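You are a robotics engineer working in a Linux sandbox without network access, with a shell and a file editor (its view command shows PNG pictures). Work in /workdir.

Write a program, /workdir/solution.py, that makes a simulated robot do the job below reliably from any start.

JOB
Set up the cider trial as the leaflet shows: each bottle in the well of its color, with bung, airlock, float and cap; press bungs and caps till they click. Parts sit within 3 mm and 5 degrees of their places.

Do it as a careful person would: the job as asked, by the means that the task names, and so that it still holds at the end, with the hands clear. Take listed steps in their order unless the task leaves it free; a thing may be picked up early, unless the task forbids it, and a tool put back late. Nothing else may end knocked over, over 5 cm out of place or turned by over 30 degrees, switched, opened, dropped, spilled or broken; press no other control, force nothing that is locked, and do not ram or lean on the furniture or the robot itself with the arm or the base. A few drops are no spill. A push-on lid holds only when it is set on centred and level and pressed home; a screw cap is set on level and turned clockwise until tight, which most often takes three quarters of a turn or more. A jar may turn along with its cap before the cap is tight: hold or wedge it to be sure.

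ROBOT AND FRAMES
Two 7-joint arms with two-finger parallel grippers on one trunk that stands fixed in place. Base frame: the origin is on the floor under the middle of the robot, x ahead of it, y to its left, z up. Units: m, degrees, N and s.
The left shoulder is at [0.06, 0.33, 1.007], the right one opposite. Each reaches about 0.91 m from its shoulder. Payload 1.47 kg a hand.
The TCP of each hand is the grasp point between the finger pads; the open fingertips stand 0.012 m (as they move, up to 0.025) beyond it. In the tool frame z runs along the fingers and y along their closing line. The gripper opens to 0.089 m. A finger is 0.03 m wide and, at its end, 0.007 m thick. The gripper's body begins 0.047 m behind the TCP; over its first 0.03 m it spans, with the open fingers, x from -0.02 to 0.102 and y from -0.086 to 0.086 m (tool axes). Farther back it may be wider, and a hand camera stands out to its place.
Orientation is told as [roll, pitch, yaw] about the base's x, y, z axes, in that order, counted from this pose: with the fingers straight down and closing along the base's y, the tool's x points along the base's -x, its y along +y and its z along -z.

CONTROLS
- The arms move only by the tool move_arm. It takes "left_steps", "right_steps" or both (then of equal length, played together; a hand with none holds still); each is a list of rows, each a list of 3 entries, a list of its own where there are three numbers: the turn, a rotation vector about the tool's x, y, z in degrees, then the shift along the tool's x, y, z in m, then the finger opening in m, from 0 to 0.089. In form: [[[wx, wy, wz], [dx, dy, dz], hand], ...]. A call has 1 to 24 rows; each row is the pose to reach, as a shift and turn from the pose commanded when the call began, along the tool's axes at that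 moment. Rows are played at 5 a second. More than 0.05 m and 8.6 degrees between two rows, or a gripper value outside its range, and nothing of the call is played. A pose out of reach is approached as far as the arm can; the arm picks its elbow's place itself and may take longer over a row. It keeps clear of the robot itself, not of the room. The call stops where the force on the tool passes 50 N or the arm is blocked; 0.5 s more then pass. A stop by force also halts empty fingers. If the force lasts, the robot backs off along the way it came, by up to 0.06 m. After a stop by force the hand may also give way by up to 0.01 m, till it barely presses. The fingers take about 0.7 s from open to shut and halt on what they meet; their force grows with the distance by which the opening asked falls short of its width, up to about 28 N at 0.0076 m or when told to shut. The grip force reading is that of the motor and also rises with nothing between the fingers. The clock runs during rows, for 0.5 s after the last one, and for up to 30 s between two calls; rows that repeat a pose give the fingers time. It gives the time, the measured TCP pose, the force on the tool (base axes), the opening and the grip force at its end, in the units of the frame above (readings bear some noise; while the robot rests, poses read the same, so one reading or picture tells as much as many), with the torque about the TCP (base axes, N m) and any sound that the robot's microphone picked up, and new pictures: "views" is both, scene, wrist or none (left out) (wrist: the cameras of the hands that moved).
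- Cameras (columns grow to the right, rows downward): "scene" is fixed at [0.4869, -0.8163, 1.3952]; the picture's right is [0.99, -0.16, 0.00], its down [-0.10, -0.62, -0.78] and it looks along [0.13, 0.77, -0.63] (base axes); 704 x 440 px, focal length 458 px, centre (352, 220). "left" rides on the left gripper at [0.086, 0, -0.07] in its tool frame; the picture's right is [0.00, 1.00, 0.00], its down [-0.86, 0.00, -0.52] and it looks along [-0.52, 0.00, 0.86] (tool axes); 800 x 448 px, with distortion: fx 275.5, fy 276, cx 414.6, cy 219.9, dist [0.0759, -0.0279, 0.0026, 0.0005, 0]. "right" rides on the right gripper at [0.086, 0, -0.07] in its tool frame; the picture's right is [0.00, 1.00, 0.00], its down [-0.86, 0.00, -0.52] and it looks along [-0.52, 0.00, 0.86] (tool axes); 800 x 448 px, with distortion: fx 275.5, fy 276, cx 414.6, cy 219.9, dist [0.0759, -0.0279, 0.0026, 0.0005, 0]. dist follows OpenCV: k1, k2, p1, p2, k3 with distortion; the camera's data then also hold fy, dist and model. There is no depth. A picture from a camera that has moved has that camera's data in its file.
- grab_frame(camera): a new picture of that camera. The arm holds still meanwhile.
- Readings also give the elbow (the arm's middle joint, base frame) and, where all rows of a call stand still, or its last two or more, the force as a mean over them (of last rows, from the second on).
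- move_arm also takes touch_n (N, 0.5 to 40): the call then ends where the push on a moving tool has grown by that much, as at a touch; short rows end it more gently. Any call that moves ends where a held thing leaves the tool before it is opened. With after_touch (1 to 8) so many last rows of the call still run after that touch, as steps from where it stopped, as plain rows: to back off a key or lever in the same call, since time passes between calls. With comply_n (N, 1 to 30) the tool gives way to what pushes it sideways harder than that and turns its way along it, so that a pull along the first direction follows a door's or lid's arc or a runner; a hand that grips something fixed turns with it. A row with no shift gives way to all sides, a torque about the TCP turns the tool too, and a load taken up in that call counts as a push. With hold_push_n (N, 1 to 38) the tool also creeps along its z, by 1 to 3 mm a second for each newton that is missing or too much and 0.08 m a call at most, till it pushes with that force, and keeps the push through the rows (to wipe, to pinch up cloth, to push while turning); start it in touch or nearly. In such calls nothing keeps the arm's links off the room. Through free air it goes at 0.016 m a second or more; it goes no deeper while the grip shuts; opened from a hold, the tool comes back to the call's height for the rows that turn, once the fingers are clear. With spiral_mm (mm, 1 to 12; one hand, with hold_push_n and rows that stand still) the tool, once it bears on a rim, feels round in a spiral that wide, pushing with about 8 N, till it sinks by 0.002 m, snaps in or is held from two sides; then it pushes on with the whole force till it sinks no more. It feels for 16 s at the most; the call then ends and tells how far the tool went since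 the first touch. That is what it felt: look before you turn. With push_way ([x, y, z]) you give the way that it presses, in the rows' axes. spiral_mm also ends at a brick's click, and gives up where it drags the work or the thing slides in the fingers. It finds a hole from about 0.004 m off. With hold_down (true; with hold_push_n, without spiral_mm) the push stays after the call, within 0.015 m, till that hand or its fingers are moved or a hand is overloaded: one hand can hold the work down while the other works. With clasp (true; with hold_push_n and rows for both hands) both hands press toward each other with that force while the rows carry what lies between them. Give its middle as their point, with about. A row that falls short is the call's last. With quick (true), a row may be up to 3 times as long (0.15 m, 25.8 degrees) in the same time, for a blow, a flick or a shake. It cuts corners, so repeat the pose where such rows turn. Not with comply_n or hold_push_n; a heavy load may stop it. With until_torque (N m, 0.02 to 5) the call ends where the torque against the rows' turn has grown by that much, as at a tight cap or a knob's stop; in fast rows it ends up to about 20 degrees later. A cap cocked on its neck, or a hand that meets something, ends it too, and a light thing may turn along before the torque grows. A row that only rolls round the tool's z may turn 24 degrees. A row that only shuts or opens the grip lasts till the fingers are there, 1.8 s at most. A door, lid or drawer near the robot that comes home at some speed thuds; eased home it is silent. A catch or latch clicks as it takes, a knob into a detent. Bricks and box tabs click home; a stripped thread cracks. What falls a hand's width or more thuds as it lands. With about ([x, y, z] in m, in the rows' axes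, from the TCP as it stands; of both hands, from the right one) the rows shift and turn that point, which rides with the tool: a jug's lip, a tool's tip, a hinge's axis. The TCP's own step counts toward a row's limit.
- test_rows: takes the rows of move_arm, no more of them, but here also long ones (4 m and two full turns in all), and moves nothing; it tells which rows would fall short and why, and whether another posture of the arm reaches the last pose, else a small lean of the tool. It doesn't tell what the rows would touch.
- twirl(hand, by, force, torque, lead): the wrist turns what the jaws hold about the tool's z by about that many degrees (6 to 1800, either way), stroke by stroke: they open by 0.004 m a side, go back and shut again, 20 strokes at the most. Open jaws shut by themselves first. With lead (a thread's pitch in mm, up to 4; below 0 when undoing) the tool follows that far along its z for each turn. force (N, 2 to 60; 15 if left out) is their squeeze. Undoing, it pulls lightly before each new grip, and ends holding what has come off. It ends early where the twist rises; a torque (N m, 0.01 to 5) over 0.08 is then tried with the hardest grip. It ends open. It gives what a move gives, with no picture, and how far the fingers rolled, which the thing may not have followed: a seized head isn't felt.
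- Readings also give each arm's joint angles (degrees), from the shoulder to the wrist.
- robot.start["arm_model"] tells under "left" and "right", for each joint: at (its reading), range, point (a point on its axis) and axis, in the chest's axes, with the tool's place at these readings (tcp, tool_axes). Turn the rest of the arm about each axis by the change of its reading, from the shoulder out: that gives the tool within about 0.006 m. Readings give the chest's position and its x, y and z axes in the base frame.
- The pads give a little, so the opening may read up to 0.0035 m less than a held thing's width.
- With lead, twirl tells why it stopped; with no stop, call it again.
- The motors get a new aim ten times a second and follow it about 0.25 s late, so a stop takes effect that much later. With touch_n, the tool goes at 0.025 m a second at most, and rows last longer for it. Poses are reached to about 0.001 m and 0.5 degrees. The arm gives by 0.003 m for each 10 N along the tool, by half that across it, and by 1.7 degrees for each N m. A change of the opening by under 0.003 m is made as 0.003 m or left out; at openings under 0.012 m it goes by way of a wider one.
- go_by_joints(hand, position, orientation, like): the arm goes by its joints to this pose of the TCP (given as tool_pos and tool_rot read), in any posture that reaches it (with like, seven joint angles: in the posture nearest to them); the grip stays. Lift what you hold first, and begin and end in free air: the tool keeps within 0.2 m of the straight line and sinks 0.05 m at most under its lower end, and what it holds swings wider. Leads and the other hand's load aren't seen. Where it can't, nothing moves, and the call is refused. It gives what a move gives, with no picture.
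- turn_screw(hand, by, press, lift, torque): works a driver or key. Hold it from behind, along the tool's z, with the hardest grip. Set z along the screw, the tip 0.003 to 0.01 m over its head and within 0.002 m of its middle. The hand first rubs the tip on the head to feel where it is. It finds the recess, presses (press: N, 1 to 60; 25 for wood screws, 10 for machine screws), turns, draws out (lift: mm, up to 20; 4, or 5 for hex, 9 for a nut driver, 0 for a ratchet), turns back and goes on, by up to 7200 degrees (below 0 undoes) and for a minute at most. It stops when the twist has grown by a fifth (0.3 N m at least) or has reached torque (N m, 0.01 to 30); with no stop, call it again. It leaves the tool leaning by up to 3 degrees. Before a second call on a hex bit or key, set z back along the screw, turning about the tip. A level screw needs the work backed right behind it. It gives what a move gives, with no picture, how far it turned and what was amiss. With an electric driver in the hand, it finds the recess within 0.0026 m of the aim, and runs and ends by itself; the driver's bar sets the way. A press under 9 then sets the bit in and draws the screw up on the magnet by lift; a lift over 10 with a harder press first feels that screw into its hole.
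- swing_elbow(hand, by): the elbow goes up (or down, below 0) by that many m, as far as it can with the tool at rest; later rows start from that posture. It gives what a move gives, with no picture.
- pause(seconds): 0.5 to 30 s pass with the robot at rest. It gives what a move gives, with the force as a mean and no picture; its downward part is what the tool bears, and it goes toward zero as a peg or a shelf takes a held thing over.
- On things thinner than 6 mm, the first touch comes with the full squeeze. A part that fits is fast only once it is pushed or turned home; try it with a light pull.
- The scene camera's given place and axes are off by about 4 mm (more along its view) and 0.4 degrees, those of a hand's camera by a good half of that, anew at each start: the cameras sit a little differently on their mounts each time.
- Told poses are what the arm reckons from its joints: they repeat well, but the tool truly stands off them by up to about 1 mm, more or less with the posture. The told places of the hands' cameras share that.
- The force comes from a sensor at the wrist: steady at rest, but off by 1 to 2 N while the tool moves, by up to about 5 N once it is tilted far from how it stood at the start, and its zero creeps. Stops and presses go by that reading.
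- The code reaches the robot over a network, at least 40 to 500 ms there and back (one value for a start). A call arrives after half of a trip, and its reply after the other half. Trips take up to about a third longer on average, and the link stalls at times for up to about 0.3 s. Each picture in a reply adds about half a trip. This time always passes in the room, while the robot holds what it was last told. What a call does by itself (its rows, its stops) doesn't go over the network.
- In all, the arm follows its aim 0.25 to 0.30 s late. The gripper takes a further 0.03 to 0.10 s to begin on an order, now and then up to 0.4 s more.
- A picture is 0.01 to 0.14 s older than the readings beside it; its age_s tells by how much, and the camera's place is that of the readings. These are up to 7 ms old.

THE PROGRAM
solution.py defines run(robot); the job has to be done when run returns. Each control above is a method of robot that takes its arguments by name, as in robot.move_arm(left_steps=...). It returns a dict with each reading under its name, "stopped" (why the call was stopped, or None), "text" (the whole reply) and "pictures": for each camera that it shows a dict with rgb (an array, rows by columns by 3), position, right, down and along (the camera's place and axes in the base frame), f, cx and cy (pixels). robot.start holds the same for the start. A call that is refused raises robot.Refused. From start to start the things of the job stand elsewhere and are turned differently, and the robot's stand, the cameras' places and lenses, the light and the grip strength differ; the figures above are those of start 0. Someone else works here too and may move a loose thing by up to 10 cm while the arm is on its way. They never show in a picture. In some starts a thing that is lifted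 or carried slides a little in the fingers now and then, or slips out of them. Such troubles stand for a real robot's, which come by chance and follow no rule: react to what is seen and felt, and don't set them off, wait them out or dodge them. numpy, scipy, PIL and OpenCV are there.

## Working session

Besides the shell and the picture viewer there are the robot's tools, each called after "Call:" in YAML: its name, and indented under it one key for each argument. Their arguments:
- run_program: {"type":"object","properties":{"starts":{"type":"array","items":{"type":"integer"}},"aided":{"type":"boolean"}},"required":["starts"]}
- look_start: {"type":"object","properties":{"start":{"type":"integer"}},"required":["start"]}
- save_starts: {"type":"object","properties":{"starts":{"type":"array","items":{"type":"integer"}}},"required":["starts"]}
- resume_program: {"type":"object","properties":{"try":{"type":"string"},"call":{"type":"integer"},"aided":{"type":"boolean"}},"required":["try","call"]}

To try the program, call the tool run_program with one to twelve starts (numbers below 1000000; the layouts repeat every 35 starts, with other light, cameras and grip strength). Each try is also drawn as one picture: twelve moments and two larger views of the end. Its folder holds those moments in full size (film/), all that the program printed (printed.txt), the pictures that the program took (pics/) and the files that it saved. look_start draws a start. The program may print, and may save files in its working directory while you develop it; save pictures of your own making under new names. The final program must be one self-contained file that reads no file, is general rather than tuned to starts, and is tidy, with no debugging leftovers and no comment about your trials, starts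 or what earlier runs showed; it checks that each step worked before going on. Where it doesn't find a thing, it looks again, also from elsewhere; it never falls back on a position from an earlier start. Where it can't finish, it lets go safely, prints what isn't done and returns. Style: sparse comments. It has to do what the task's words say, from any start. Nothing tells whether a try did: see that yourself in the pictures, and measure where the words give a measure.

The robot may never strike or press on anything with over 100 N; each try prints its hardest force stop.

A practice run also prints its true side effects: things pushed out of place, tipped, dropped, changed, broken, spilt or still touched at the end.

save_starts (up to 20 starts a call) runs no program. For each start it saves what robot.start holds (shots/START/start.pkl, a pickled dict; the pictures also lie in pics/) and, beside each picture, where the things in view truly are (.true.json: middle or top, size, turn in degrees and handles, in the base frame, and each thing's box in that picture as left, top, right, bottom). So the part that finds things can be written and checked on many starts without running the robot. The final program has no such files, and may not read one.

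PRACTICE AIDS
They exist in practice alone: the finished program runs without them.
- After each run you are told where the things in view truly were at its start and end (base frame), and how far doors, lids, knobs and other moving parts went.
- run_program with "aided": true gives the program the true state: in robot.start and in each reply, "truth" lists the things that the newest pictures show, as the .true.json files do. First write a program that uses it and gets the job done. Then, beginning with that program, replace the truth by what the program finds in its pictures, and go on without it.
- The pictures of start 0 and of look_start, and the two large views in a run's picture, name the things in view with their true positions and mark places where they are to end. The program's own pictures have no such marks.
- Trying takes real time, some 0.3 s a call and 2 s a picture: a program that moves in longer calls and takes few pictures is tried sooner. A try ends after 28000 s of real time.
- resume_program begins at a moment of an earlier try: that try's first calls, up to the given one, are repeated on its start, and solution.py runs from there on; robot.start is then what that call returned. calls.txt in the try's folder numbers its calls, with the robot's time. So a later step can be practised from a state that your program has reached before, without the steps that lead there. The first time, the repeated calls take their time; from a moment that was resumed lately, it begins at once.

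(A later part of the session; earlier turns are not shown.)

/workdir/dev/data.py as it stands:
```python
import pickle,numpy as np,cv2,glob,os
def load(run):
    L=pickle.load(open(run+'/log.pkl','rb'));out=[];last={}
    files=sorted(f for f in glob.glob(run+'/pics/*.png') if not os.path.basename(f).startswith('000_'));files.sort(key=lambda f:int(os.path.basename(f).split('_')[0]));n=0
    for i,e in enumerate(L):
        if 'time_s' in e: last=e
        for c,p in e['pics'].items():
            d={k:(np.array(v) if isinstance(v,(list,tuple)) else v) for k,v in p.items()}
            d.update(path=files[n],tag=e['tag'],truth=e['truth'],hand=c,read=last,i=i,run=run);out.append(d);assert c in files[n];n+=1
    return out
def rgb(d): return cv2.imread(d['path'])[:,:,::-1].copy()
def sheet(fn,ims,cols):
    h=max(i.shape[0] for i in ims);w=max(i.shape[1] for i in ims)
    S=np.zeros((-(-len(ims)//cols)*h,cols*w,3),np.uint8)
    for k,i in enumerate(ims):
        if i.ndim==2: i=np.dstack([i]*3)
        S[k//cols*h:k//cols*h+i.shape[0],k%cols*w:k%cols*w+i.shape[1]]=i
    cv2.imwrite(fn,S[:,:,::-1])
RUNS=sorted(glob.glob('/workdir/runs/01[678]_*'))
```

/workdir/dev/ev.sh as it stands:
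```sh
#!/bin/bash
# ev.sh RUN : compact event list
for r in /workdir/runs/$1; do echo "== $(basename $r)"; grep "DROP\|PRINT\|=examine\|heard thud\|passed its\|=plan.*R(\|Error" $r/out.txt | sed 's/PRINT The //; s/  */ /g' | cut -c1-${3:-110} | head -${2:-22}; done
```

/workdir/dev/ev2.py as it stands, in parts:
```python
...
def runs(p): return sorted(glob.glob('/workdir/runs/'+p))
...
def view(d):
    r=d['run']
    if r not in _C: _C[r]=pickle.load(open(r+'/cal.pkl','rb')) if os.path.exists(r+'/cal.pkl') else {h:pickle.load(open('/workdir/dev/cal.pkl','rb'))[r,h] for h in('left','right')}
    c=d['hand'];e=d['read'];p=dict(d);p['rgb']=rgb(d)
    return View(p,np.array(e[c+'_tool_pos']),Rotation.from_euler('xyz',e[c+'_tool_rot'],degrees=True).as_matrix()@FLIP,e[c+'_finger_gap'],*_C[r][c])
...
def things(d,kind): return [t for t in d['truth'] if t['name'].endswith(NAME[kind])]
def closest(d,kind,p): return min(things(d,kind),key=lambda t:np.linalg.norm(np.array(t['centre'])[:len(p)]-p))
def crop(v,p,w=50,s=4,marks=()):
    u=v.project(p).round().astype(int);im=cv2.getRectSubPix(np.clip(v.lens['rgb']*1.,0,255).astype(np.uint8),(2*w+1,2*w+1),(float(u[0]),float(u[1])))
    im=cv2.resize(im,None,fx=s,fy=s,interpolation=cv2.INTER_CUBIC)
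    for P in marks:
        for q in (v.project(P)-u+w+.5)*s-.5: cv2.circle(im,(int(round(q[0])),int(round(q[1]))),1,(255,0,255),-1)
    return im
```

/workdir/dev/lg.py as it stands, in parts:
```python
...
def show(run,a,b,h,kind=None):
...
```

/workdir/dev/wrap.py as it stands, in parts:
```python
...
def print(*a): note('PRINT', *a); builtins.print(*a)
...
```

Call:
run_program:
  starts: [20,21,23,24]
  aided: true

```text
start 20: the program ran to its end; ended at 1697 s after 766 calls; force stops 0; side effects: none; picture: runs/024_start20/film.png
truly, at the start (base frame, m): soapstone block middle [0.689, -0.021, 0.757], turned -119.0 degrees; red label bottle middle [0.698, 0.335, 0.815], turned -90.0 degrees; airlock middle [0.595, -0.28, 0.789], turned -90.0 degrees; airlock float middle [0.595, -0.345, 0.769], turned -90.0 degrees; yellow label bottle middle [0.788, 0.335, 0.815], turned -90.0 degrees; airlock middle [0.685, -0.28, 0.789], turned -90.0 degrees; airlock float middle [0.685, -0.345, 0.769], turned -90.0 degrees; green label bottle middle [0.608, 0.335, 0.815], turned -90.0 degrees; airlock middle [0.775, -0.28, 0.789], turned -90.0 degrees; airlock float middle [0.775, -0.345, 0.769], turned -90.0 degrees; rubber bung middle [0.608, 0.24, 0.762], turned -90.0 degrees; dust cap middle [0.595, -0.411, 0.754], turned -90.0 degrees; rubber bung middle [0.698, 0.24, 0.762], turned -90.0 degrees; dust cap middle [0.685, -0.411, 0.754], turned -90.0 degrees; rubber bung middle [0.788, 0.24, 0.762], turned -90.0 degrees; dust cap middle [0.775, -0.411, 0.754], turned -90.0 degrees
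truly, at the end (base frame, m): soapstone block middle [0.689, -0.021, 0.757], turned -119.0 degrees; red label bottle middle [0.729, 0.054, 0.816], turned -113.0 degrees; airlock middle [0.729, 0.054, 0.911], turned -65.0 degrees; airlock float middle [0.622, -0.346, 0.761], turned 178.0 degrees; yellow label bottle middle [0.688, -0.021, 0.816], turned -120.0 degrees; airlock middle [0.688, -0.021, 0.911], turned -104.0 degrees; airlock float middle [0.689, -0.022, 0.92], turned -73.0 degrees; green label bottle middle [0.648, -0.095, 0.816], turned -126.0 degrees; airlock middle [0.75, -0.496, 0.757], turned -19.0 degrees; airlock float middle [0.728, 0.055, 0.92], turned -59.0 degrees; rubber bung middle [0.648, -0.095, 0.882], turned -114.0 degrees; dust cap middle [0.658, -0.499, 0.759], turned 172.0 degrees; rubber bung middle [0.688, -0.021, 0.882], turned -109.0 degrees; dust cap middle [0.688, -0.021, 0.949], turned -42.0 degrees; rubber bung middle [0.729, 0.054, 0.882], turned 23.0 degrees; dust cap middle [0.729, 0.054, 0.949], turned -115.0 degrees

start 21: the program ran to its end; ended at 2185 s after 1002 calls; force stops 0; side effects: trial float0 on the floor; picture: runs/024_start21/film.png
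truly, at the start (base frame, m): soapstone block middle [0.693, 0.006, 0.757], turned -91.0 degrees; red label bottle middle [0.682, 0.37, 0.815], turned -91.0 degrees; airlock middle [0.59, -0.3, 0.789], turned -89.0 degrees; airlock float middle [0.591, -0.365, 0.769], turned -89.0 degrees; yellow label bottle middle [0.772, 0.37, 0.815], turned -91.0 degrees; airlock middle [0.68, -0.298, 0.789], turned -89.0 degrees; airlock float middle [0.681, -0.363, 0.769], turned -89.0 degrees; green label bottle middle [0.592, 0.371, 0.815], turned -91.0 degrees; airlock middle [0.77, -0.297, 0.789], turned -89.0 degrees; airlock float middle [0.771, -0.362, 0.769], turned -89.0 degrees; rubber bung middle [0.591, 0.276, 0.762], turned -91.0 degrees; dust cap middle [0.592, -0.431, 0.754], turned -89.0 degrees; rubber bung middle [0.681, 0.275, 0.762], turned -91.0 degrees; dust cap middle [0.682, -0.429, 0.754], turned -89.0 degrees; rubber bung middle [0.771, 0.275, 0.762], turned -91.0 degrees; dust cap middle [0.772, -0.428, 0.754], turned -89.0 degrees
truly, at the end (base frame, m): soapstone block middle [0.694, 0.005, 0.757], turned -91.0 degrees; red label bottle middle [0.696, 0.091, 0.816], turned -116.0 degrees; airlock middle [0.696, 0.091, 0.911], turned -59.0 degrees; airlock float middle [0.254, 0.354, 0.013], turned -159.0 degrees; yellow label bottle middle [0.694, 0.006, 0.816], turned -121.0 degrees; airlock middle [0.694, 0.006, 0.911], turned -66.0 degrees; airlock float middle [0.694, 0.007, 0.92], turned -81.0 degrees; green label bottle middle [0.692, -0.079, 0.816], turned -129.0 degrees; airlock middle [0.77, -0.297, 0.789], turned -89.0 degrees; airlock float middle [0.695, 0.09, 0.92], turned -55.0 degrees; rubber bung middle [0.692, -0.079,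 0.883], turned -53.0 degrees; dust cap middle [0.696, 0.091, 0.949], turned -43.0 degrees; rubber bung middle [0.696, 0.091, 0.882], turned -132.0 degrees; dust cap middle [0.694, 0.006, 0.949], turned -52.0 degrees; rubber bung middle [0.694, 0.006, 0.882], turned -142.0 degrees; dust cap middle [0.772, -0.428, 0.754], turned -89.0 degrees

start 23: the program ran to its end; ended at 1050 s after 548 calls; force stops 0; side effects: none; picture: runs/024_start23/film.png
truly, at the start (base frame, m): soapstone block middle [0.77, 0.003, 0.757], turned -67.0 degrees; red label bottle middle [0.688, 0.362, 0.815], turned -95.0 degrees; airlock middle [0.592, -0.28, 0.789], turned -90.0 degrees; airlock float middle [0.592, -0.345, 0.769], turned -90.0 degrees; yellow label bottle middle [0.777, 0.354, 0.815], turned -95.0 degrees; airlock middle [0.682, -0.281, 0.789], turned -90.0 degrees; airlock float middle [0.682, -0.346, 0.769], turned -90.0 degrees; green label bottle middle [0.598, 0.369, 0.815], turned -95.0 degrees; airlock middle [0.772, -0.281, 0.789], turned -90.0 degrees; airlock float middle [0.772, -0.346, 0.769], turned -90.0 degrees; rubber bung middle [0.59, 0.274, 0.762], turned -95.0 degrees; dust cap middle [0.592, -0.411, 0.754], turned -90.0 degrees; rubber bung middle [0.68, 0.267, 0.762], turned -95.0 degrees; dust cap middle [0.682, -0.412, 0.754], turned -90.0 degrees; rubber bung middle [0.77, 0.26, 0.762], turned -95.0 degrees; dust cap middle [0.772, -0.412, 0.754], turned -90.0 degrees
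truly, at the end (base frame, m): soapstone block middle [0.771, 0.003, 0.757], turned -67.0 degrees; red label bottle middle [0.737, 0.081, 0.816], turned -118.0 degrees; airlock middle [0.736, 0.081, 0.911], turned -65.0 degrees; airlock float middle [0.736, 0.08, 0.92], turned -24.0 degrees; yellow label bottle middle [0.77, 0.003, 0.816], turned -121.0 degrees; airlock middle [0.77, 0.003, 0.912], turned -70.0 degrees; airlock float middle [0.769, 0.002, 0.92], turned -64.0 degrees; green label bottle middle [0.804, -0.076, 0.816], turned -127.0 degrees; airlock middle [0.805, -0.077, 0.911], turned -75.0 degrees; airlock float middle [0.805, -0.076, 0.92], turned -75.0 degrees; rubber bung middle [0.804, -0.076, 0.882], turned -125.0 degrees; dust cap middle [0.736, 0.081, 0.949], turned -50.0 degrees; rubber bung middle [0.77, 0.003, 0.882], turned -100.0 degrees; dust cap middle [0.77, 0.003, 0.949], turned -81.0 degrees; rubber bung middle [0.737, 0.081, 0.882], turned -108.0 degrees; dust cap middle [0.805, -0.077, 0.949], turned -65.0 degrees

start 24: the program ran to its end; ended at 2209 s after 899 calls; force stops 0; side effects: none; picture: runs/024_start24/film.png
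truly, at the start (base frame, m): soapstone block middle [0.697, 0.02, 0.757], turned -67.0 degrees; red label bottle middle [0.68, 0.362, 0.815], turned -95.0 degrees; airlock middle [0.587, -0.319, 0.789], turned -87.0 degrees; airlock float middle [0.59, -0.384, 0.769], turned -87.0 degrees; yellow label bottle middle [0.77, 0.354, 0.815], turned -95.0 degrees; airlock middle [0.677, -0.315, 0.789], turned -87.0 degrees; airlock float middle [0.68, -0.38, 0.769], turned -87.0 degrees; green label bottle middle [0.59, 0.369, 0.815], turned -95.0 degrees; airlock middle [0.767, -0.311, 0.789], turned -87.0 degrees; airlock float middle [0.77, -0.376, 0.769], turned -87.0 degrees; rubber bung middle [0.582, 0.274, 0.762], turned -95.0 degrees; dust cap middle [0.593, -0.45, 0.754], turned -87.0 degrees; rubber bung middle [0.672, 0.267, 0.762], turned -95.0 degrees; dust cap middle [0.683, -0.446, 0.754], turned -87.0 degrees; rubber bung middle [0.762, 0.26, 0.762], turned -95.0 degrees; dust cap middle [0.773, -0.442, 0.754], turned -87.0 degrees
truly, at the end (base frame, m): soapstone block middle [0.697, 0.02, 0.757], turned -67.0 degrees; red label bottle middle [0.664, 0.099, 0.816], turned -120.0 degrees; airlock middle [0.663, 0.098, 0.911], turned -53.0 degrees; airlock float middle [0.662, 0.098, 0.92], turned 149.0 degrees; yellow label bottle middle [0.696, 0.019, 0.816], turned -122.0 degrees; airlock middle [0.696, 0.019, 0.911], turned -60.0 degrees; airlock float middle [0.697, 0.019, 0.92], turned 44.0 degrees; green label bottle middle [0.729, -0.058, 0.816], turned -131.0 degrees; airlock middle [0.729, -0.059, 0.912], turned -57.0 degrees; airlock float middle [0.73, -0.059, 0.92], turned -59.0 degrees; rubber bung middle [0.729, -0.058, 0.882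], turned 135.0 degrees; dust cap middle [0.663, 0.098, 0.949], turned 51.0 degrees; rubber bung middle [0.696, 0.019, 0.882], turned -113.0 degrees; dust cap middle [0.696, 0.019, 0.949], turned 31.0 degrees; rubber bung middle [0.664, 0.099, 0.882], turned -96.0 degrees; dust cap middle [0.729, -0.058, 0.949], turned -53.0 degrees
```

```bash
cd /workdir/dev; sed -i 's/"DROP\\|PRINT/"DROP\\|HOOK\\|unfold\\|PRINT/' ev.sh; ./ev.sh '024_start2[01]' 48 125
```

```text
== 024_start20
 3.5 unfold left [ 28. -5. 3. 109. 0. 76. -150.] [ 2. -24. -13. 127. -0. 48. -11.]
 7.4 unfold right [-62. -47. 37. 124. 26. 96. 148.] [ 2. -24. -13. 126. 0. 48. -12.]
 270.3 DROP tumble bung [0.624 0.327 0.814]
 291.3 =examine (bung[0.5784 0.3423 0.7691][-0.21 -0.88 0.42] 0.966) cpu 5s
 420.5 DROP tumble airlock [ 0.67 -0.498 0.805]
 447.4 =examine (airlock[ 0.6693 -0.5225 0.7563][-0.37 -0.93 -0.01] 0.978) cpu 7s
 513.4 unfold right [ 56. 23. -100. 95. -143. -63. 150.] [ 4. -25. -14. 126. -1. 48. -11.]
 540.2 DROP tumble airlock [ 0.669 -0.498 0.806]
 566.9 =examine (airlock[ 0.736 -0.532 0.7568][-0.32 -0.95 -0. ] 0.973) cpu 7s
 566.9 airlock: no hand can get at it.
 590.7 =examine (airlock[ 0.736 -0.532 0.7567][-0.32 -0.95 -0.01] 0.984) cpu 7s
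 590.7 airlock: no hand can get at it.
 599.6 airlock: no hand can get at it.
 616.6 =examine (airlock[ 0.736 -0.532 0.7562][-0.32 -0.95 -0.01] 0.995) cpu 8s
 616.6 airlock: no hand can get at it.
 648.6 DROP tumble float [ 0.621 -0.345 0.813]
 671.3 unfold right [-77. -39. 45. 129. 41. 55. -30.] [ 3. -24. -14. 126. -0. 48. -11.]
 688.7 =examine (float[ 0.6428 -0.4045 0.7595][ 0.07 -1. -0.02] 0.802) cpu 3s
 688.7 =plan (right G(4,30,w42) ([ 0.669 -0.498 0.74 ] R(-15,30)))
 718.0 =plan (right G(345,30,w42) ([ 0.621 -0.345 0.748] R(-2,30)))
 969.2 float: it is not where it was.
1021.4 DROP float [ 0.765 -0.311 0.844]
1022.8 float: dropped.
1039.4 =examine (float[ 0.7656 -0.3113 0.7888] 0.823) cpu 3s
1095.7 DROP tumble cap [ 0.669 -0.498 0.805]
1115.8 =examine (cap[ 0.667 -0.5011 0.7408][-0.07 0.06 -1. ] 0.912)
1115.8 =plan (right G(-16,60,w39) ([ 0.669 -0.498 0.74 ] R(-99,-30)))
1172.0 unfold right [ 18. -30. -31. 130. -24. 48. 18.] [ 3. -24. -14. 126. -0. 48. -11.]
1341.7 DROP tumble cap [0.601 0.069 0.804]
1371.9 unfold left [ 42. -40. -46. 128. -43. 56. 31.] [ 3. -24. -14. 126. -0. 48. -11.]
1383.1 =examine (cap[0.5975 0.0705 0.7411][-0. 0. -1.] 0.957)
1383.1 =plan (left G(-26,60,w39) ([0.624 0.126 0.74 ] R(43,-30)))
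1416.8 =plan (right G(42,30,w39) ([0.6 0.069 0.74 ] R(36,30)))
1429.4 unfold right [-132. 44. 131. 127. -48. 60. 34.] [ 3. -24. -14. 126. -0. 48. -11.]
1520.0 unfold left [ 86. -9. -95. 93. 165. -57. -168.] [ 2. -24. -13. 126. 0. 48. -12.]
1575.7 DROP tumble cap [ 0.714 -0.372 0.813]
1596.5 =examine (cap[ 0.7135 -0.3801 0.749 ][-0. 0. -1.] 0.986)
1596.5 =plan (right G(11,60,w39) ([ 0.714 -0.372 0.748] R(80,-30)))
1696.8 PRINT Not done in well 1: airlock, float, cap.
== 024_start21
 3.4 unfold left [ 29. 2. 5. 107. -0. 71. -145.] [ 2. -24. -13. 126. 0. 48. -12.]
 6.7 unfold right [ 73. -43. -42. 127. -27. 88. -139.] [ 4. -25. -14. 126. -0. 48. -11.]
 176.1 DROP tumble bung [0.702 0.495 0.803]
 199.5 =examine (bung[0.7935 0.4397 0.7407][-0. 0. -1.] 0.988) cpu 5s
 199.5 =plan (left G(23,60,w36) ([0.669 0.357 0.746] R(66,-30)))
 293.8 unfold left [ 89. 49. -129. 127. 54. 64. -38.] [ 3. -25. -14. 127. -0. 48. -11.]
 389.7 =examine (bung[0.6851 0.2828 0.7757] 1.000) cpu 5s
 430.5 bung: the arm did not get through.
 459.2 bung: it is not where it was.
 477.4 =examine (bung[ 0.5753 -0.1255 0.7593][-0.69 0.6 0.4 ] 0.971) cpu 5s
 516.5 bung: the arm did not get through.
 522.3 bung: the arm did not get through.
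 533.4 bung: it is not where it was.
 551.6 =examine (bung[ 0.5732 -0.1407 0.76 ][-0.86 -0.31 0.4 ] 0.988) cpu 5s
 551.6 =plan (right G(20,30,w36) ([0.591 0.006 0.738] R(32,30)))
 622.2 bung: the arm did not get through.
 644.2 bung: the arm did not get through.
 646.6 bung: the arm did not get through.
 657.0 unfold left [ 90. -32. -75. 97. 131. -68. -141.] [ 4. -25. -15. 126. -1. 48. -11.]
 674.7 =examine (bung[0.7752 0.2862 0.7758] 0.991) cpu 5s
 737.4 bung: it is not where it was.
 761.0 =examine (bung[ 0.584 -0.133 0.7673] 0.968) cpu 5s
 830.4 bung: it is not where it was.
 951.4 =examine (bung[0.8436 0.6029 0.7701][ 0.08 1. -0.01] 0.104) cpu 6s
 975.2 bung: it was not found.
1070.0 bung: it was not found.
1135.6 DROP airlock [ 0.67 -0.242 0.862]
1137.2 airlock: dropped.
1155.3 =examine (airlock[ 0.6732 -0.2411 0.819 ] 0.954) cpu 7s
1218.7 DROP tumble float [ 0.588 -0.135 0.804]
1221.8 heard thud, thud
1235.2 unfold right [ 120. 30. -147. 129. 27. 48. -20.] [ 3. -24. -14. 126. -0. 48. -11.]
1252.1 =examine (float[ 0.9827 -0.2748 0.7958][ 0.78 -0.11 0.61] 0.277) cpu 4s
1290.1 =examine (float[0.92 0.2254 0.7732][-0.85 0.52 -0.1 ] 0.181) cpu 3s
1302.4 =examine (float[0.94 0.1731 0.7605][0.8 0.32 0.5 ] 0.112) cpu 3s
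1319.0 =examine (float[0.9054 0.1382 0.778 ][0.71 0.03 0.71] 0.405) cpu 3s
1330.6 =examine (float[1.0207 0.2242 0.7749][ 1. 0.01 -0.02] 0.485) cpu 3s
1361.7 =examine (float[0.9127 0.2117 0.8052][-0.87 -0.18 0.45] 0.341) cpu 3s
1400.0 =examine (float[0.937 0.5082 0.8031][ 0.61 -0.65 0.45] 0.097) cpu 3s
1442.9 =examine (float[0.9344 0.5811 0.7872] 0.000) cpu 4s
1459.7 =examine (float[1.0013 0.215 0.7959][ 0.02 1. -0.07] 0.217)
1470.4 =examine (float[0.9646 0.2274 0.7623][-0.7 0.6 -0.39] 0.212) cpu 3s
1497.6 =examine (float[ 0.9849 -0.2754 0.7848][-0.75 0.36 -0.55] 0.154) cpu 4s
1524.7 =examine (float[1.0008 0.2253 0.7771][ 1. 0.01 -0.02] 0.533) cpu 3s
1524.7 float: it was not found.
1547.2 =examine (float[0.932 0.5079 0.8064][ 0.45 -0.77 0.46] 0.086) cpu 4s
1567.4 =examine (float[0.8987 0.55 0.7839] 0.000) cpu 4s
1608.4 =examine (float[0.9727 0.2231 0.7769][-0.99 -0.04 -0.14] 0.487) cpu 3s
```

```bash
cd /workdir/dev; awk '$1>200 && $1<835' ../runs/024_start21/out.txt | grep -v "=measure\|=identify\|>plan\|=pick\|>examine\|release at" | sed 's/  */ /g' | cut -c1-135 | head -120
```

```text
 214.8 >put_down #106 left bung[0.7932 0.4401 0.7378][-0.01 0.01 -1. ] [0.669 0.357 0.746] R(66,-30)
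 224.0 stopped stopped in row 9 (left hand): the force on the tool changed by as much as was asked; the c
 227.4 =plan (left G(-114,-15,w36) None)
 227.4 >pick #111 left bung[0.6667 0.3521 0.7677][-0.38 -0.82 0.42] G(-114,-15,w36)
 246.8 >insert #119 left bung[0.6669 0.352 0.7635][-0.43 -0.9 -0.01] site[ 0.692 -0.078]
 265.8 stopped stopped in row 11 (left hand): the force on the tool changed by as much as was asked; the 
 280.3 stopped stopped in row 14 (left hand): the force on the tool changed by as much as was asked; the 
 283.5 >seated #134 bung[ 0.6912 -0.0787 0.8951] site[ 0.692 -0.078]
 293.8 unfold left [ 89. 49. -129. 127. 54. 64. -38.] [ 3. -25. -14. 127. -0. 48. -11.]
 303.3 =seated False
 303.3 =plan (left G(-33,30,w36) None)
 303.3 >pick #142 left bung[ 0.6938 -0.0806 0.9016][-0.14 0.13 0.98] G(-33,30,w36)
 311.4 >insert #149 left bung[ 0.6948 -0.0809 0.9058][-0.09 0.09 0.99] site[ 0.692 -0.078]
 322.0 stopped stopped in row 13 (left hand): the force on the tool changed by as much as was asked; the 
 333.3 stopped stopped in row 14 (left hand): the force on the tool changed by as much as was asked; the 
 343.4 stopped stopped in row 14 (left hand): the force on the tool changed by as much as was asked; the 
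 346.4 >seated #168 bung[ 0.6912 -0.079 0.8953] site[ 0.692 -0.078]
 349.8 =seated False
 349.8 >search #172 bung[ 0.6912 -0.079 0.8953]
 389.7 =examine (bung[0.6851 0.2828 0.7757] 1.000) cpu 5s
 389.7 =plan (left G(26,30,w36) None)
 389.7 >pick #188 left bung[0.6851 0.2828 0.7757] G(26,30,w36)
 403.4 >insert #195 left bung[0.6848 0.2834 0.776 ] site[ 0.692 -0.078]
 419.3 stopped stopped in row 9 (left hand): the force on the tool changed by as much as was asked; the c
 430.5 PRINT The bung: the arm did not get through.
 430.5 >recover #209 bung[0.6848 0.2834 0.776 ]
 432.2 >put_down #210 left bung[0.6848 0.2834 0.776 ] [ 0.588 -0.135 0.738] R(-41,30)
 444.2 =plan (right G(20,30,w36) None)
 444.2 >pick #215 right bung[ 0.588 -0.135 0.7664] G(20,30,w36)
 459.2 PRINT The bung: it is not where it was.
 459.2 >recover #219 bung[ 0.588 -0.135 0.7664]
 461.0 >search #220 bung[ 0.588 -0.135 0.7664]
 477.4 =examine (bung[ 0.5753 -0.1255 0.7593][-0.69 0.6 0.4 ] 0.971) cpu 5s
 477.4 =plan (right G(139,-25,w36) None)
 477.4 >pick #230 right bung[ 0.5753 -0.1255 0.7593][-0.69 0.6 0.4 ] G(139,-25,w36)
 499.1 >insert #238 right bung[ 0.5751 -0.1255 0.76 ][-0.7 0.59 0.41] site[ 0.692 -0.078]
 516.5 PRINT The bung: the arm did not get through.
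 516.5 >recover #245 bung[ 0.5751 -0.1255 0.76 ][-0.7 0.59 0.41]
 518.1 >put_down #246 right bung[ 0.5751 -0.1255 0.76 ][-0.7 0.59 0.41] [ 0.588 -0.135 0.738] R(20,41)
 522.3 PRINT The bung: the arm did not get through.
 522.3 >recover #247 bung[ 0.5751 -0.1255 0.76 ][-0.7 0.59 0.41]
 523.9 >put_down #248 right bung[ 0.5751 -0.1255 0.76 ][-0.7 0.59 0.41] [ 0.588 -0.135 0.738] R(20,41)
 528.1 stopped stopped in row 9 (right hand): the force on the tool changed by as much as was asked; the 
 531.4 =plan (right G(20,30,w36) None)
 531.4 >pick #252 right bung[ 0.588 -0.135 0.7664] G(20,30,w36)
 533.4 PRINT The bung: it is not where it was.
 533.4 >recover #254 bung[ 0.588 -0.135 0.7664]
 535.2 >search #255 bung[ 0.588 -0.135 0.7664]
 551.6 =examine (bung[ 0.5732 -0.1407 0.76 ][-0.86 -0.31 0.4 ] 0.988) cpu 5s
 551.6 =plan (right G(20,30,w36) ([0.591 0.006 0.738] R(32,30)))
 551.6 >pick #265 right bung[ 0.5732 -0.1407 0.76 ][-0.86 -0.31 0.4 ] G(20,30,w36)
 566.1 >put_down #272 right bung[ 0.5729 -0.1408 0.7603][-0.85 -0.32 0.42] [0.591 0.006 0.738] R(32,30)
 573.4 stopped stopped in row 9 (right hand): the force on the tool changed by as much as was asked; the 
 577.0 =plan (left G(-148,0,w36) None)
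 577.0 >pick #276 left bung[0.5864 0.0031 0.7597][-0.77 -0.48 0.42] G(-148,0,w36)
 605.8 >insert #287 left bung[0.5868 0.0039 0.7591][-0.79 -0.47 0.39] site[ 0.692 -0.078]
 621.0 heard snap
 622.2 PRINT The bung: the arm did not get through.
 622.2 >recover #293 bung[0.5868 0.0039 0.7591][-0.79 -0.47 0.39]
 623.9 >put_down #294 left bung[0.5868 0.0039 0.7591][-0.79 -0.47 0.39] [ 0.588 -0.135 0.738] R(-41,60)
 635.4 >mount #299 bung[ 0.588 -0.135 0.7664] site[0.694 0.007]
 635.4 =plan (right G(20,30,w36) None)
 635.4 >pick #299 right bung[ 0.588 -0.135 0.7664] G(20,30,w36)
 644.2 PRINT The bung: the arm did not get through.
 644.2 >recover #301 bung[ 0.588 -0.135 0.7664]
 645.8 >search #302 bung[ 0.588 -0.135 0.7664]
 646.6 PRINT The bung: the arm did not get through.
 646.6 >recover #303 bung[ 0.588 -0.135 0.7664]
 648.2 >search #304 bung[ 0.588 -0.135 0.7664]
 657.0 unfold left [ 90. -32. -75. 97. 131. -68. -141.] [ 4. -25. -15. 126. -1. 48. -11.]
 674.7 =examine (bung[0.7752 0.2862 0.7758] 0.991) cpu 5s
 674.7 =plan (left G(26,30,w36) None)
 674.7 >pick #317 left bung[0.7752 0.2862 0.7758] G(26,30,w36)
 688.6 >insert #324 left bung[0.7748 0.2866 0.776 ] site[0.694 0.007]
 704.8 stopped stopped in row 14 (left hand): the force on the tool changed by as much as was asked; the 
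 707.6 >seated #333 bung[0.695 0.0065 0.8952] site[0.694 0.007]
 711.1 =seated True
 711.1 >press #337 bung[0.6942 0.007 0.9062] site[0.694 0.007]
 729.0 heard snap
 731.2 =press True
 731.2 >mount #352 bung[0.68 0.2767 0.7744] site[0.696 0.092]
 731.2 =plan (left G(-5,30,w36) None)
 731.2 >pick #352 left bung[0.68 0.2767 0.7744] G(-5,30,w36)
 737.4 PRINT The bung: it is not where it was.
 737.4 >recover #355 bung[0.68 0.2767 0.7744]
 739.2 >search #356 bung[0.68 0.2767 0.7744]
 761.0 =examine (bung[ 0.584 -0.133 0.7673] 0.968) cpu 5s
 761.0 =plan (right G(21,30,w36) None)
 761.0 >pick #367 right bung[ 0.584 -0.133 0.7673] G(21,30,w36)
 774.5 >insert #374 right bung[ 0.5839 -0.1329 0.7674] site[0.696 0.092]
 787.5 stopped stopped in row 14 (right hand): the force on the tool changed by as much as was asked; the
 792.4 >seated #382 bung[0.6964 0.091 0.8952] site[0.696 0.092]
 796.0 =seated True
 796.0 >press #386 bung[0.6955 0.0904 0.8996] site[0.696 0.092]
 812.7 heard snap
 815.0 =press True
 815.0 >mount #400 bung[0.7708 0.2758 0.7751] site[ 0.692 -0.078]
 815.0 =plan (left G(-4,30,w36) None)
 815.0 >pick #400 left bung[0.7708 0.2758 0.7751] G(-4,30,w36)
 830.4 PRINT The bung: it is not where it was.
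 830.4 >recover #405 bung[0.7708 0.2758 0.7751]
 832.2 >search #406 bung[0.7708 0.2758 0.7751]
```

```bash
cd /workdir/dev; ./ev.sh '024_start2[34]' 60 125 | grep -v unfold
```

```text
== 024_start23
 263.4 DROP tumble bung [0.675 0.307 0.814]
 291.4 =examine (bung[0.6774 0.2816 0.7703][-0.15 0.9 0.42] 0.921) cpu 6s
 562.2 DROP tumble float [ 0.619 -0.048 0.806]
 608.6 =examine (float[ 0.5835 -0.0183 0.752 ][-0.46 0.89 -0.02] 0.688) cpu 3s
 611.2 float: it is not where it was.
 638.3 =examine (float[ 0.5791 -0.1345 0.7521][ 0.51 -0.86 -0.02] 0.832) cpu 3s
 696.1 DROP float [ 0.702 -0.163 0.844]
 697.5 float: dropped.
 714.2 =examine (float[ 0.7016 -0.1585 0.7812] 0.818)
 862.6 DROP tumble cap [ 0.678 -0.375 0.813]
 883.4 =examine (cap[ 0.6754 -0.3807 0.7499][-0. 0. -1.] 0.971)
 883.4 =plan (right G(-5,60,w39) ([ 0.678 -0.375 0.749] R(-67,-30)))
== 024_start24
 110.0 bottle: it slipped out of the fingers.
 129.1 =examine (bottle[0.7631 0.3388 0.883 ] 0.738)
 235.7 DROP tumble bung [0.69 0.491 0.806]
 261.7 =examine (bung[0.6158 0.5372 0.74 ][-0. -0. -1.] 0.910) cpu 5s
 261.7 =plan (left G(20,60,w36) ([0.69 0.492 0.741] R(-70,-30)))
 740.4 DROP tumble bung [0.666 0.309 0.814]
 767.2 =examine (bung[0.6622 0.2054 0.7412][ 0. 0. -1.] 0.948) cpu 6s
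 767.2 =plan (left G(-72,60,w36) ([0.585 0.18 0.741] R(47,-30)))
 784.7 bung: it is not where it was.
 819.5 =examine (bung[0.6349 0.1812 0.7401][-0. -0. -1.] 0.929) cpu 6s
 819.5 =plan (left G(-45,60,w36) ([0.585 0.18 0.741] R(47,-30)))
 893.3 bung: the arm did not get through.
 910.0 =plan (left G(-16,30,w36) ([0.606 0.324 0.749] R(-1,30)))
1143.2 bung: it does not go in.
1345.3 DROP tumble airlock [ 0.582 -0.024 0.804]
1373.3 =examine (airlock[ 0.5951 -0.0474 0.7564][ 0.61 -0.79 0.01] 0.938) cpu 8s
1456.5 DROP tumble float [ 0.669 -0.201 0.806]
1497.6 =examine (float[ 0.7215 -0.1991 0.7518][ 0.07 1. -0. ] 0.879) cpu 4s
1497.6 =plan (right G(356,30,w42) ([ 0.669 -0.201 0.741] R(12,30)))
1599.2 DROP tumble float [ 0.636 -0.387 0.814]
1641.9 =examine (float[ 0.6665 -0.3846 0.76 ][0.37 0.93 0.01] 0.888) cpu 3s
1759.2 DROP tumble cap [ 0.61 -0.201 0.806]
1796.4 =examine (cap[ 0.6095 -0.1923 0.7409][-0. -0. -1.] 0.948)
1796.4 =plan (right G(14,60,w39) ([ 0.609 -0.141 0.741] R(-44,-30)))
1944.6 DROP tumble cap [ 0.609 -0.141 0.806]
1988.5 =examine (cap[ 0.6048 -0.1387 0.7411][-0. -0. -1.] 0.954)
1988.5 =plan (right G(19,60,w39) ([ 0.609 -0.141 0.741] R(-44,-30)))
2124.4 DROP cap [ 0.759 -0.39 0.791]
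2126.2 cap: dropped.
2146.7 =examine (cap[ 0.758 -0.3899 0.759 ] 0.990)
```

```bash
cd /workdir/dev; cat > show.py <<'E'
# show.py RUN t0 t1 kind x y [w] : crops round the nearest thing of a kind
from ev2 import *
import sys
r=runs(sys.argv[1])[0];t0,t1=map(float,sys.argv[2:4]);k=sys.argv[4];p=np.array(list(map(float,sys.argv[5].split(','))));O=[];w=int(sys.argv[6]) if len(sys.argv)>6 else 80
for d in load(r):
    if t0<=d['read']['time_s']<=t1 and things(d,k):
        v=view(d);t=closest(d,k,p);print(d['read']['time_s'],d['tag'],t['centre'],t['tilt']);O.append(crop(v,np.array(t['centre']),w,110/w))
sheet('/workdir/pics/a.png',O[:15],5)
E
python show.py 024_start21 255 350 bung .69,-.08,.9; awk '$1>246 && $1<350' ../runs/024_start21/out.txt | grep "=measure\|release at" | sed 's/  */ /g' | cut -c1-135
```

```text
257.6 insert bung [0.581, -0.044, 0.918] 1
270.3 insert bung [0.588, -0.014, 0.924] 0
301.5 seated bung [0.691, -0.08, 0.894] 42
303.3 seated bung [0.691, -0.08, 0.894] 42
305.3 pick bung [0.691, -0.08, 0.894] 42
307.4 pick bung [0.691, -0.08, 0.894] 42
309.8 pick bung [0.691, -0.08, 0.894] 42
313.6 insert bung [0.641, -0.046, 0.92] 49
326.0 insert bung [0.641, -0.046, 0.92] 54
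337.3 insert bung [0.64, -0.045, 0.922] 65
348.0 seated bung [0.687, -0.076, 0.898] 75
349.8 seated bung [0.687, -0.076, 0.898] 75
 257.6 =measure_held (bung[ 0.5864 -0.0451 0.926 ][ 0.02 -0.01 1. ] 0.660)
 257.6 =measure (bottle[ 0.6912 -0.0787 0.8831] 0.000)
 270.3 =measure_held (bung[ 0.596 -0.0178 0.9271] 1.000)
 270.3 =measure (bottle[ 0.6912 -0.0787 0.8831] 0.000)
 280.3 release at [ 0.6712 -0.0652 0.9049] F [0.6 0.6 0.6] part z 0.9016
 303.3 =measure (bung[ 0.6944 -0.0812 0.9012] 0.571)
 303.3 =measure (bung[ 0.6938 -0.0806 0.9016][-0.14 0.13 0.98] 0.639)
 303.3 =measure (bung[ 0.6934 -0.0803 0.9038][-0.14 0.13 0.98] 0.622)
 305.3 =measure (bung[ 0.6937 -0.0805 0.902 ][-0.14 0.13 0.98] 0.571)
 305.3 =measure (bung[ 0.6933 -0.0804 0.9051][-0.14 0.13 0.98] 0.549)
 307.4 =measure (bung[ 0.6944 -0.0802 0.9055][-0.13 0.13 0.98] 0.694)
 307.4 =measure (bung[ 0.6946 -0.0803 0.907 ][-0.11 0.13 0.99] 0.720)
 309.8 =measure (bung[ 0.6953 -0.0809 0.9068][-0.11 0.12 0.99] 0.650)
 309.8 =measure (bung[ 0.6948 -0.0809 0.9058][-0.09 0.09 0.99] 0.634)
 313.6 =measure_held (bung[ 0.6446 -0.048 0.9273] 0.564)
 313.6 =measure (bottle[ 0.6916 -0.0792 0.8832] 1.000)
 326.0 =measure_held (bung[ 0.6451 -0.0476 0.9295] 0.481)
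 326.0 =measure (bottle[ 0.6918 -0.0791 0.8832] 1.000)
 337.3 =measure_held (bung[ 0.6426 -0.0461 0.9301] 0.537)
 337.3 =measure (bottle[ 0.6912 -0.079 0.8833] 1.000)
 343.4 release at [ 0.6916 -0.0782 0.9243] F [0.4 0.3 0.6] part z 0.9049
 349.8 =measure (bung[ 0.6885 -0.0757 0.8966] 0.399)
 349.8 =measure (bung[ 0.6882 -0.0756 0.897 ][-0.07 0.09 0.99] 0.471)
 349.8 =measure (bung[ 0.6897 -0.0764 0.9048][-0.05 0.06 1. ] 0.396)
```

View /workdir/pics/a.png

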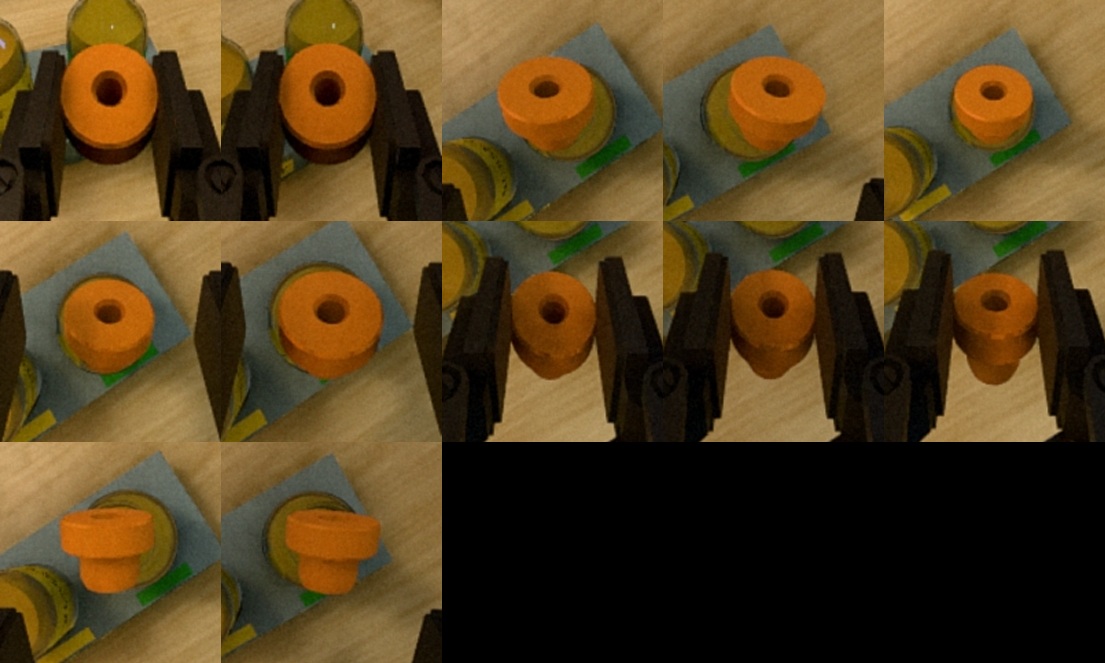

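```bash
cd /workdir/dev; awk '$1>262 && $1<1240' ../runs/024_start24/out.txt | grep -v "=identify\|>plan\|=pick\|>examine\|>recover\|>search" | awk '/>pick/{p=1} />insert|>seated|>put_down/{p=0} !(p&&/=measure/)' | sed 's/  */ /g; s/stopped in row.*as much as was asked.*/touch/; s/=measure/m/; s/bung//' | cut -c1-100 | head -150
```

```text
 270.7 m ([0.6156 0.5372 0.7398][ 0. -0. -1.] 1.000)
 270.7 m ([0.6157 0.5372 0.739 ][ 0. -0. -1.] 1.000)
 274.9 m ([0.6151 0.5371 0.7389][-0.01 -0.02 -1. ] 1.000)
 274.9 m ([0.6152 0.5371 0.738 ][-0.02 -0.03 -1. ] 0.987)
 278.1 m ([0.615 0.5368 0.7384][-0.03 -0.02 -1. ] 1.000)
 278.1 m ([0.615 0.5369 0.738 ][-0.04 -0.03 -1. ] 0.977)
 280.4 >put_down #125 left [0.615 0.5369 0.738 ][-0.04 -0.03 -1. ] [0.69 0.492 0.741] R(-70,-30)
 291.5 stopped touch
 291.5 release at [0.6978 0.4721 0.7704] F [ 0.6 0.2 -0.3] part z 0.7595
 295.5 =plan (left G(110,0,w36) None)
 295.5 >pick #130 left [0.6881 0.4971 0.7621][-0.32 0.85 0.42] G(110,0,w36)
 305.1 =plan (left G(111,-25,w36) None)
 305.1 >pick #133 left [0.7002 0.5007 0.7575][-0.35 0.93 0.09] G(111,-25,w36)
 321.2 =plan (left G(111,-30,w36) None)
 321.2 >pick #140 left [0.7025 0.4941 0.7554][-0.36 0.93 -0.11] G(111,-30,w36)
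 333.9 unfold left [-134. 43. 132. 128. -47. 59. 34.] [ 3. -24. -14. 126. -0. 48. -11.]
 353.5 =plan (left G(113,-30,w36) None)
 353.5 >pick #150 left [0.7023 0.4937 0.756 ][-0.39 0.92 -0.08] G(113,-30,w36)
 378.5 =plan (left G(113,-30,w36) None)
 378.5 >pick #158 left [0.7023 0.4939 0.7561][-0.39 0.92 -0.08] G(113,-30,w36)
 403.3 =plan (left G(115,-30,w36) None)
 403.3 >pick #166 left [0.7028 0.4933 0.7562][-0.42 0.91 -0.07] G(115,-30,w36)
 428.5 =plan (left G(115,-30,w36) None)
 428.5 >pick #174 left [0.7029 0.4933 0.7562][-0.42 0.91 -0.06] G(115,-30,w36)
 453.4 =plan (left G(113,-30,w36) None)
 453.4 >pick #182 left [0.7025 0.4935 0.7561][-0.4 0.92 -0.07] G(113,-30,w36)
 478.1 =plan (left G(114,-30,w36) None)
 478.1 >pick #190 left [0.7025 0.4941 0.7561][-0.41 0.91 -0.09] G(114,-30,w36)
 502.9 =plan (left G(115,-30,w36) None)
 502.9 >pick #198 left [0.7025 0.4937 0.7564][-0.42 0.91 -0.05] G(115,-30,w36)
 527.9 =plan (left G(114,-30,w36) None)
 527.9 >pick #206 left [0.703 0.4932 0.7563][-0.41 0.91 -0.07] G(114,-30,w36)
 552.7 =plan (left G(113,-30,w36) None)
 552.7 >pick #214 left [0.7024 0.4936 0.7561][-0.39 0.92 -0.08] G(113,-30,w36)
 577.6 =plan (left G(114,-30,w36) None)
 577.6 >pick #222 left [0.7028 0.4933 0.7563][-0.4 0.91 -0.06] G(114,-30,w36)
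 602.6 =plan (left G(113,-30,w36) None)
 602.6 >pick #230 left [0.7026 0.4931 0.756 ][-0.39 0.91 -0.1 ] G(113,-30,w36)
 627.6 =plan (left G(113,-30,w36) None)
 627.6 >pick #238 left [0.7024 0.4942 0.7558][-0.39 0.91 -0.1 ] G(113,-30,w36)
 655.2 >mount #247 [0.6686 0.2672 0.7771] site[0.697 0.02 ]
 655.2 =plan (left G(-6,30,w36) None)
 655.2 >pick #247 left [0.6686 0.2672 0.7771] G(-6,30,w36)
 672.1 >insert #255 left [0.6722 0.2671 0.7758] site[0.697 0.02 ]
 680.1 m_held ([0.6474 0.0432 0.9296] 0.859)
 680.1 m (bottle[0.6973 0.0193 0.8836] 1.000)
 687.6 release at [0.6956 0.0196 0.9197] F [-0.2 -1.2 7.1] part z 0.8997
 691.9 >seated #262 [0.6973 0.0193 0.8956] site[0.697 0.02 ]
 696.4 m ([0.6961 0.0195 0.9027] 0.935)
 696.4 =seated True
 696.4 >press #266 [0.6961 0.0195 0.9027] site[0.697 0.02 ]
 712.6 heard snap
 718.2 =press True
 718.2 >pick #279 left [0.758 0.2598 0.7775] G(-6,60,w36)
 740.4 DROP tumble  [0.666 0.309 0.814]
 744.1 >mount #290 [0.7609 0.2599 0.7769] site[0.664 0.098]
 767.2 =examine ([0.6622 0.2054 0.7412][ 0. 0. -1.] 0.948) cpu 6s
 767.2 =plan (left G(-72,60,w36) ([0.585 0.18 0.741] R(47,-30)))
 767.2 >pick #300 left [0.6622 0.2054 0.7412][ 0. 0. -1.] G(-72,60,w36)
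 784.7 PRINT The : it is not where it was.
 797.5 unfold left [-48. -28. 25. 130. 19. 46. -14.] [ 3. -24. -14. 126. -0. 48. -11.]
 819.5 =examine ([0.6349 0.1812 0.7401][-0. -0. -1.] 0.929) cpu 6s
 819.5 =plan (left G(-45,60,w36) ([0.585 0.18 0.741] R(47,-30)))
 819.5 >pick #319 left [0.6349 0.1812 0.7401][-0. -0. -1.] G(-45,60,w36)
 838.7 >put_down #326 left [0.6343 0.1814 0.7377][-0.03 -0. -1. ] [0.585 0.18 0.741] R(47,-30)
 852.3 stopped touch
 852.3 release at [0.6 0.1965 0.7705] F [ 0.4 -1.5 0.3] part z 0.7587
 856.5 =plan (left G(-133,0,w36) None)
 856.5 >pick #331 left [0.5813 0.176 0.7621][-0.62 -0.66 0.42] G(-133,0,w36)
 877.9 >insert #339 left [0.583 0.1773 0.7562][-0.67 -0.74 -0.05] site[0.664 0.098]
 893.3 PRINT The : the arm did not get through.
 895.7 >put_down #345 left [0.583 0.1773 0.7562][-0.67 -0.74 -0.05] [0.585 0.18 0.741] R(-16,28)
 905.8 stopped touch
 905.8 release at [0.5806 0.1813 0.7692] F [ 0.4 -1.6 0.5] part z 0.7618
 910.0 =plan (left G(-16,30,w36) ([0.606 0.324 0.749] R(-1,30)))
 910.0 >pick #350 left [0.5902 0.1785 0.7621][ 0.87 -0.25 0.42] G(-16,30,w36)
 921.5 >put_down #357 left [0.59 0.1782 0.7596][ 0.88 -0.24 0.42] [0.606 0.324 0.749] R(-1,30)
 929.8 stopped touch
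 929.8 release at [0.6038 0.3237 0.7819] F [ 0.4 -1.2 0.5] part z 0.7678
 934.0 =plan (left G(-1,0,w36) None)
 934.0 >pick #361 left [0.6114 0.3239 0.7701][ 0.91 -0.01 0.42] G(-1,0,w36)
 944.9 >insert #368 left [0.6124 0.3237 0.7687][ 0.92 -0.01 0.4 ] site[0.664 0.098]
 952.3 m_held ([0.5735 0.134 0.9307] 0.687)
 952.3 m (bottle[0.6622 0.1 0.8835] 0.499)
 963.7 release at [0.65 0.1042 0.9138] F [-0.1 -0.1 10.5] part z 0.9003
 967.7 >seated #377 [0.6644 0.099 0.8955] site[0.664 0.098]
 974.2 m ([0.6634 0.0991 0.9017] 0.914)
 974.2 =seated True
 974.2 >press #381 [0.6634 0.0991 0.9017] site[0.664 0.098]
 989.2 heard snap
 993.1 =press True
 993.1 >mount #392 [0.7023 0.4936 0.756 ][-0.41 0.91 -0.09] site[ 0.729 -0.058]
 993.1 =plan (left G(114,-30,w36) None)
 993.1 >pick #392 left [0.7023 0.4936 0.756 ][-0.41 0.91 -0.09] G(114,-30,w36)
1014.3 =plan (left G(109,-25,w36) None)
1014.3 >pick #400 left [0.7022 0.4957 0.7571][-0.33 0.94 -0.01] G(109,-25,w36)
1041.5 >insert #409 left [0.7006 0.5001 0.7574][-0.34 0.94 0. ] site[ 0.729 -0.058]
1056.1 m_held ([ 0.648 -0.0096 0.9322] 0.748)
1056.1 m (bottle[ 0.7291 -0.0565 0.8835] 0.524)
1067.0 stopped touch
1072.5 m_held ([ 0.6443 -0.0088 0.9362] 0.577)
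1072.5 m (bottle[ 0.728 -0.0565 0.8835] 0.539)
1083.0 stopped touch
1088.4 m_held ([ 0.6449 -0.0091 0.9355] 0.596)
1088.4 m (bottle[ 0.7268 -0.0562 0.8835] 0.463)
1097.7 stopped touch
1103.2 m_held ([ 0.6448 -0.0091 0.9349] 0.636)
1103.2 m (bottle[ 0.7286 -0.0562 0.8835] 0.515)
1111.0 stopped touch
1116.2 m_held ([ 0.6461 -0.0093 0.9365] 0.414)
1116.2 m (bottle[ 0.7271 -0.0562 0.8835] 0.500)
1126.3 stopped touch
1131.5 m_held ([ 0.6462 -0.0099 0.9355] 0.467)
1131.5 m (bottle[ 0.7276 -0.0571 0.8835] 0.532)
1141.5 stopped touch
1143.2 PRINT The : it does not go in.
1145.1 >put_down #451 left [0.7006 0.5001 0.7574][-0.34 0.94 0. ] [ 0.588 -0.084 0.741] R(-38,60)
1152.9 stopped touch
1152.9 release at [ 0.5815 -0.0798 0.7846] F [ 0.3 -1.3 0.6] part z 0.7746
1156.5 =plan (left G(-38,30,w36) None)
1156.5 >pick #455 left [ 0.588 -0.084 0.7687] G(-38,30,w36)
1168.0 >insert #462 left [ 0.5883 -0.0849 0.7679] site[ 0.729 -0.058]
1172.3 m_held ([ 0.6825 -0.0296 0.9305] 0.932)
1172.3 m (bottle[ 0.7293 -0.0582 0.8836] 1.000)
1182.8 stopped touch
1182.8 release at [ 0.7279 -0.0572 0.9238] F [ 0. -1.5 1.6] part z 0.9046
1186.3 >seated #470 [ 0.7293 -0.0582 0.8956] site[ 0.729 -0.058]
1190.7 m ([ 0.7287 -0.0575 0.9055] 0.972)
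1190.7 =seated True
1190.7 >press #474 [ 0.7287 -0.0575 0.9055] site[ 0.729 -0.058]
1214.0 stopped stopped in row 3 (left hand): the arm was blocked; the commanded pose is now the meas
1218.2 heard snap
1218.2 stopped stopped in row 14 (left hand): the arm was blocked; the commanded pose is now the mea
1220.1 =press True
1220.1 >mount #490 airlock[ 0.5863 -0.3171 0.8287] site[0.664 0.098]
1220.1 =plan (right G(1,30,w33) None)
1220.1 >pick #490 right airlock[ 0.5863 -0.3171 0.8287] G(1,30,w33)
```

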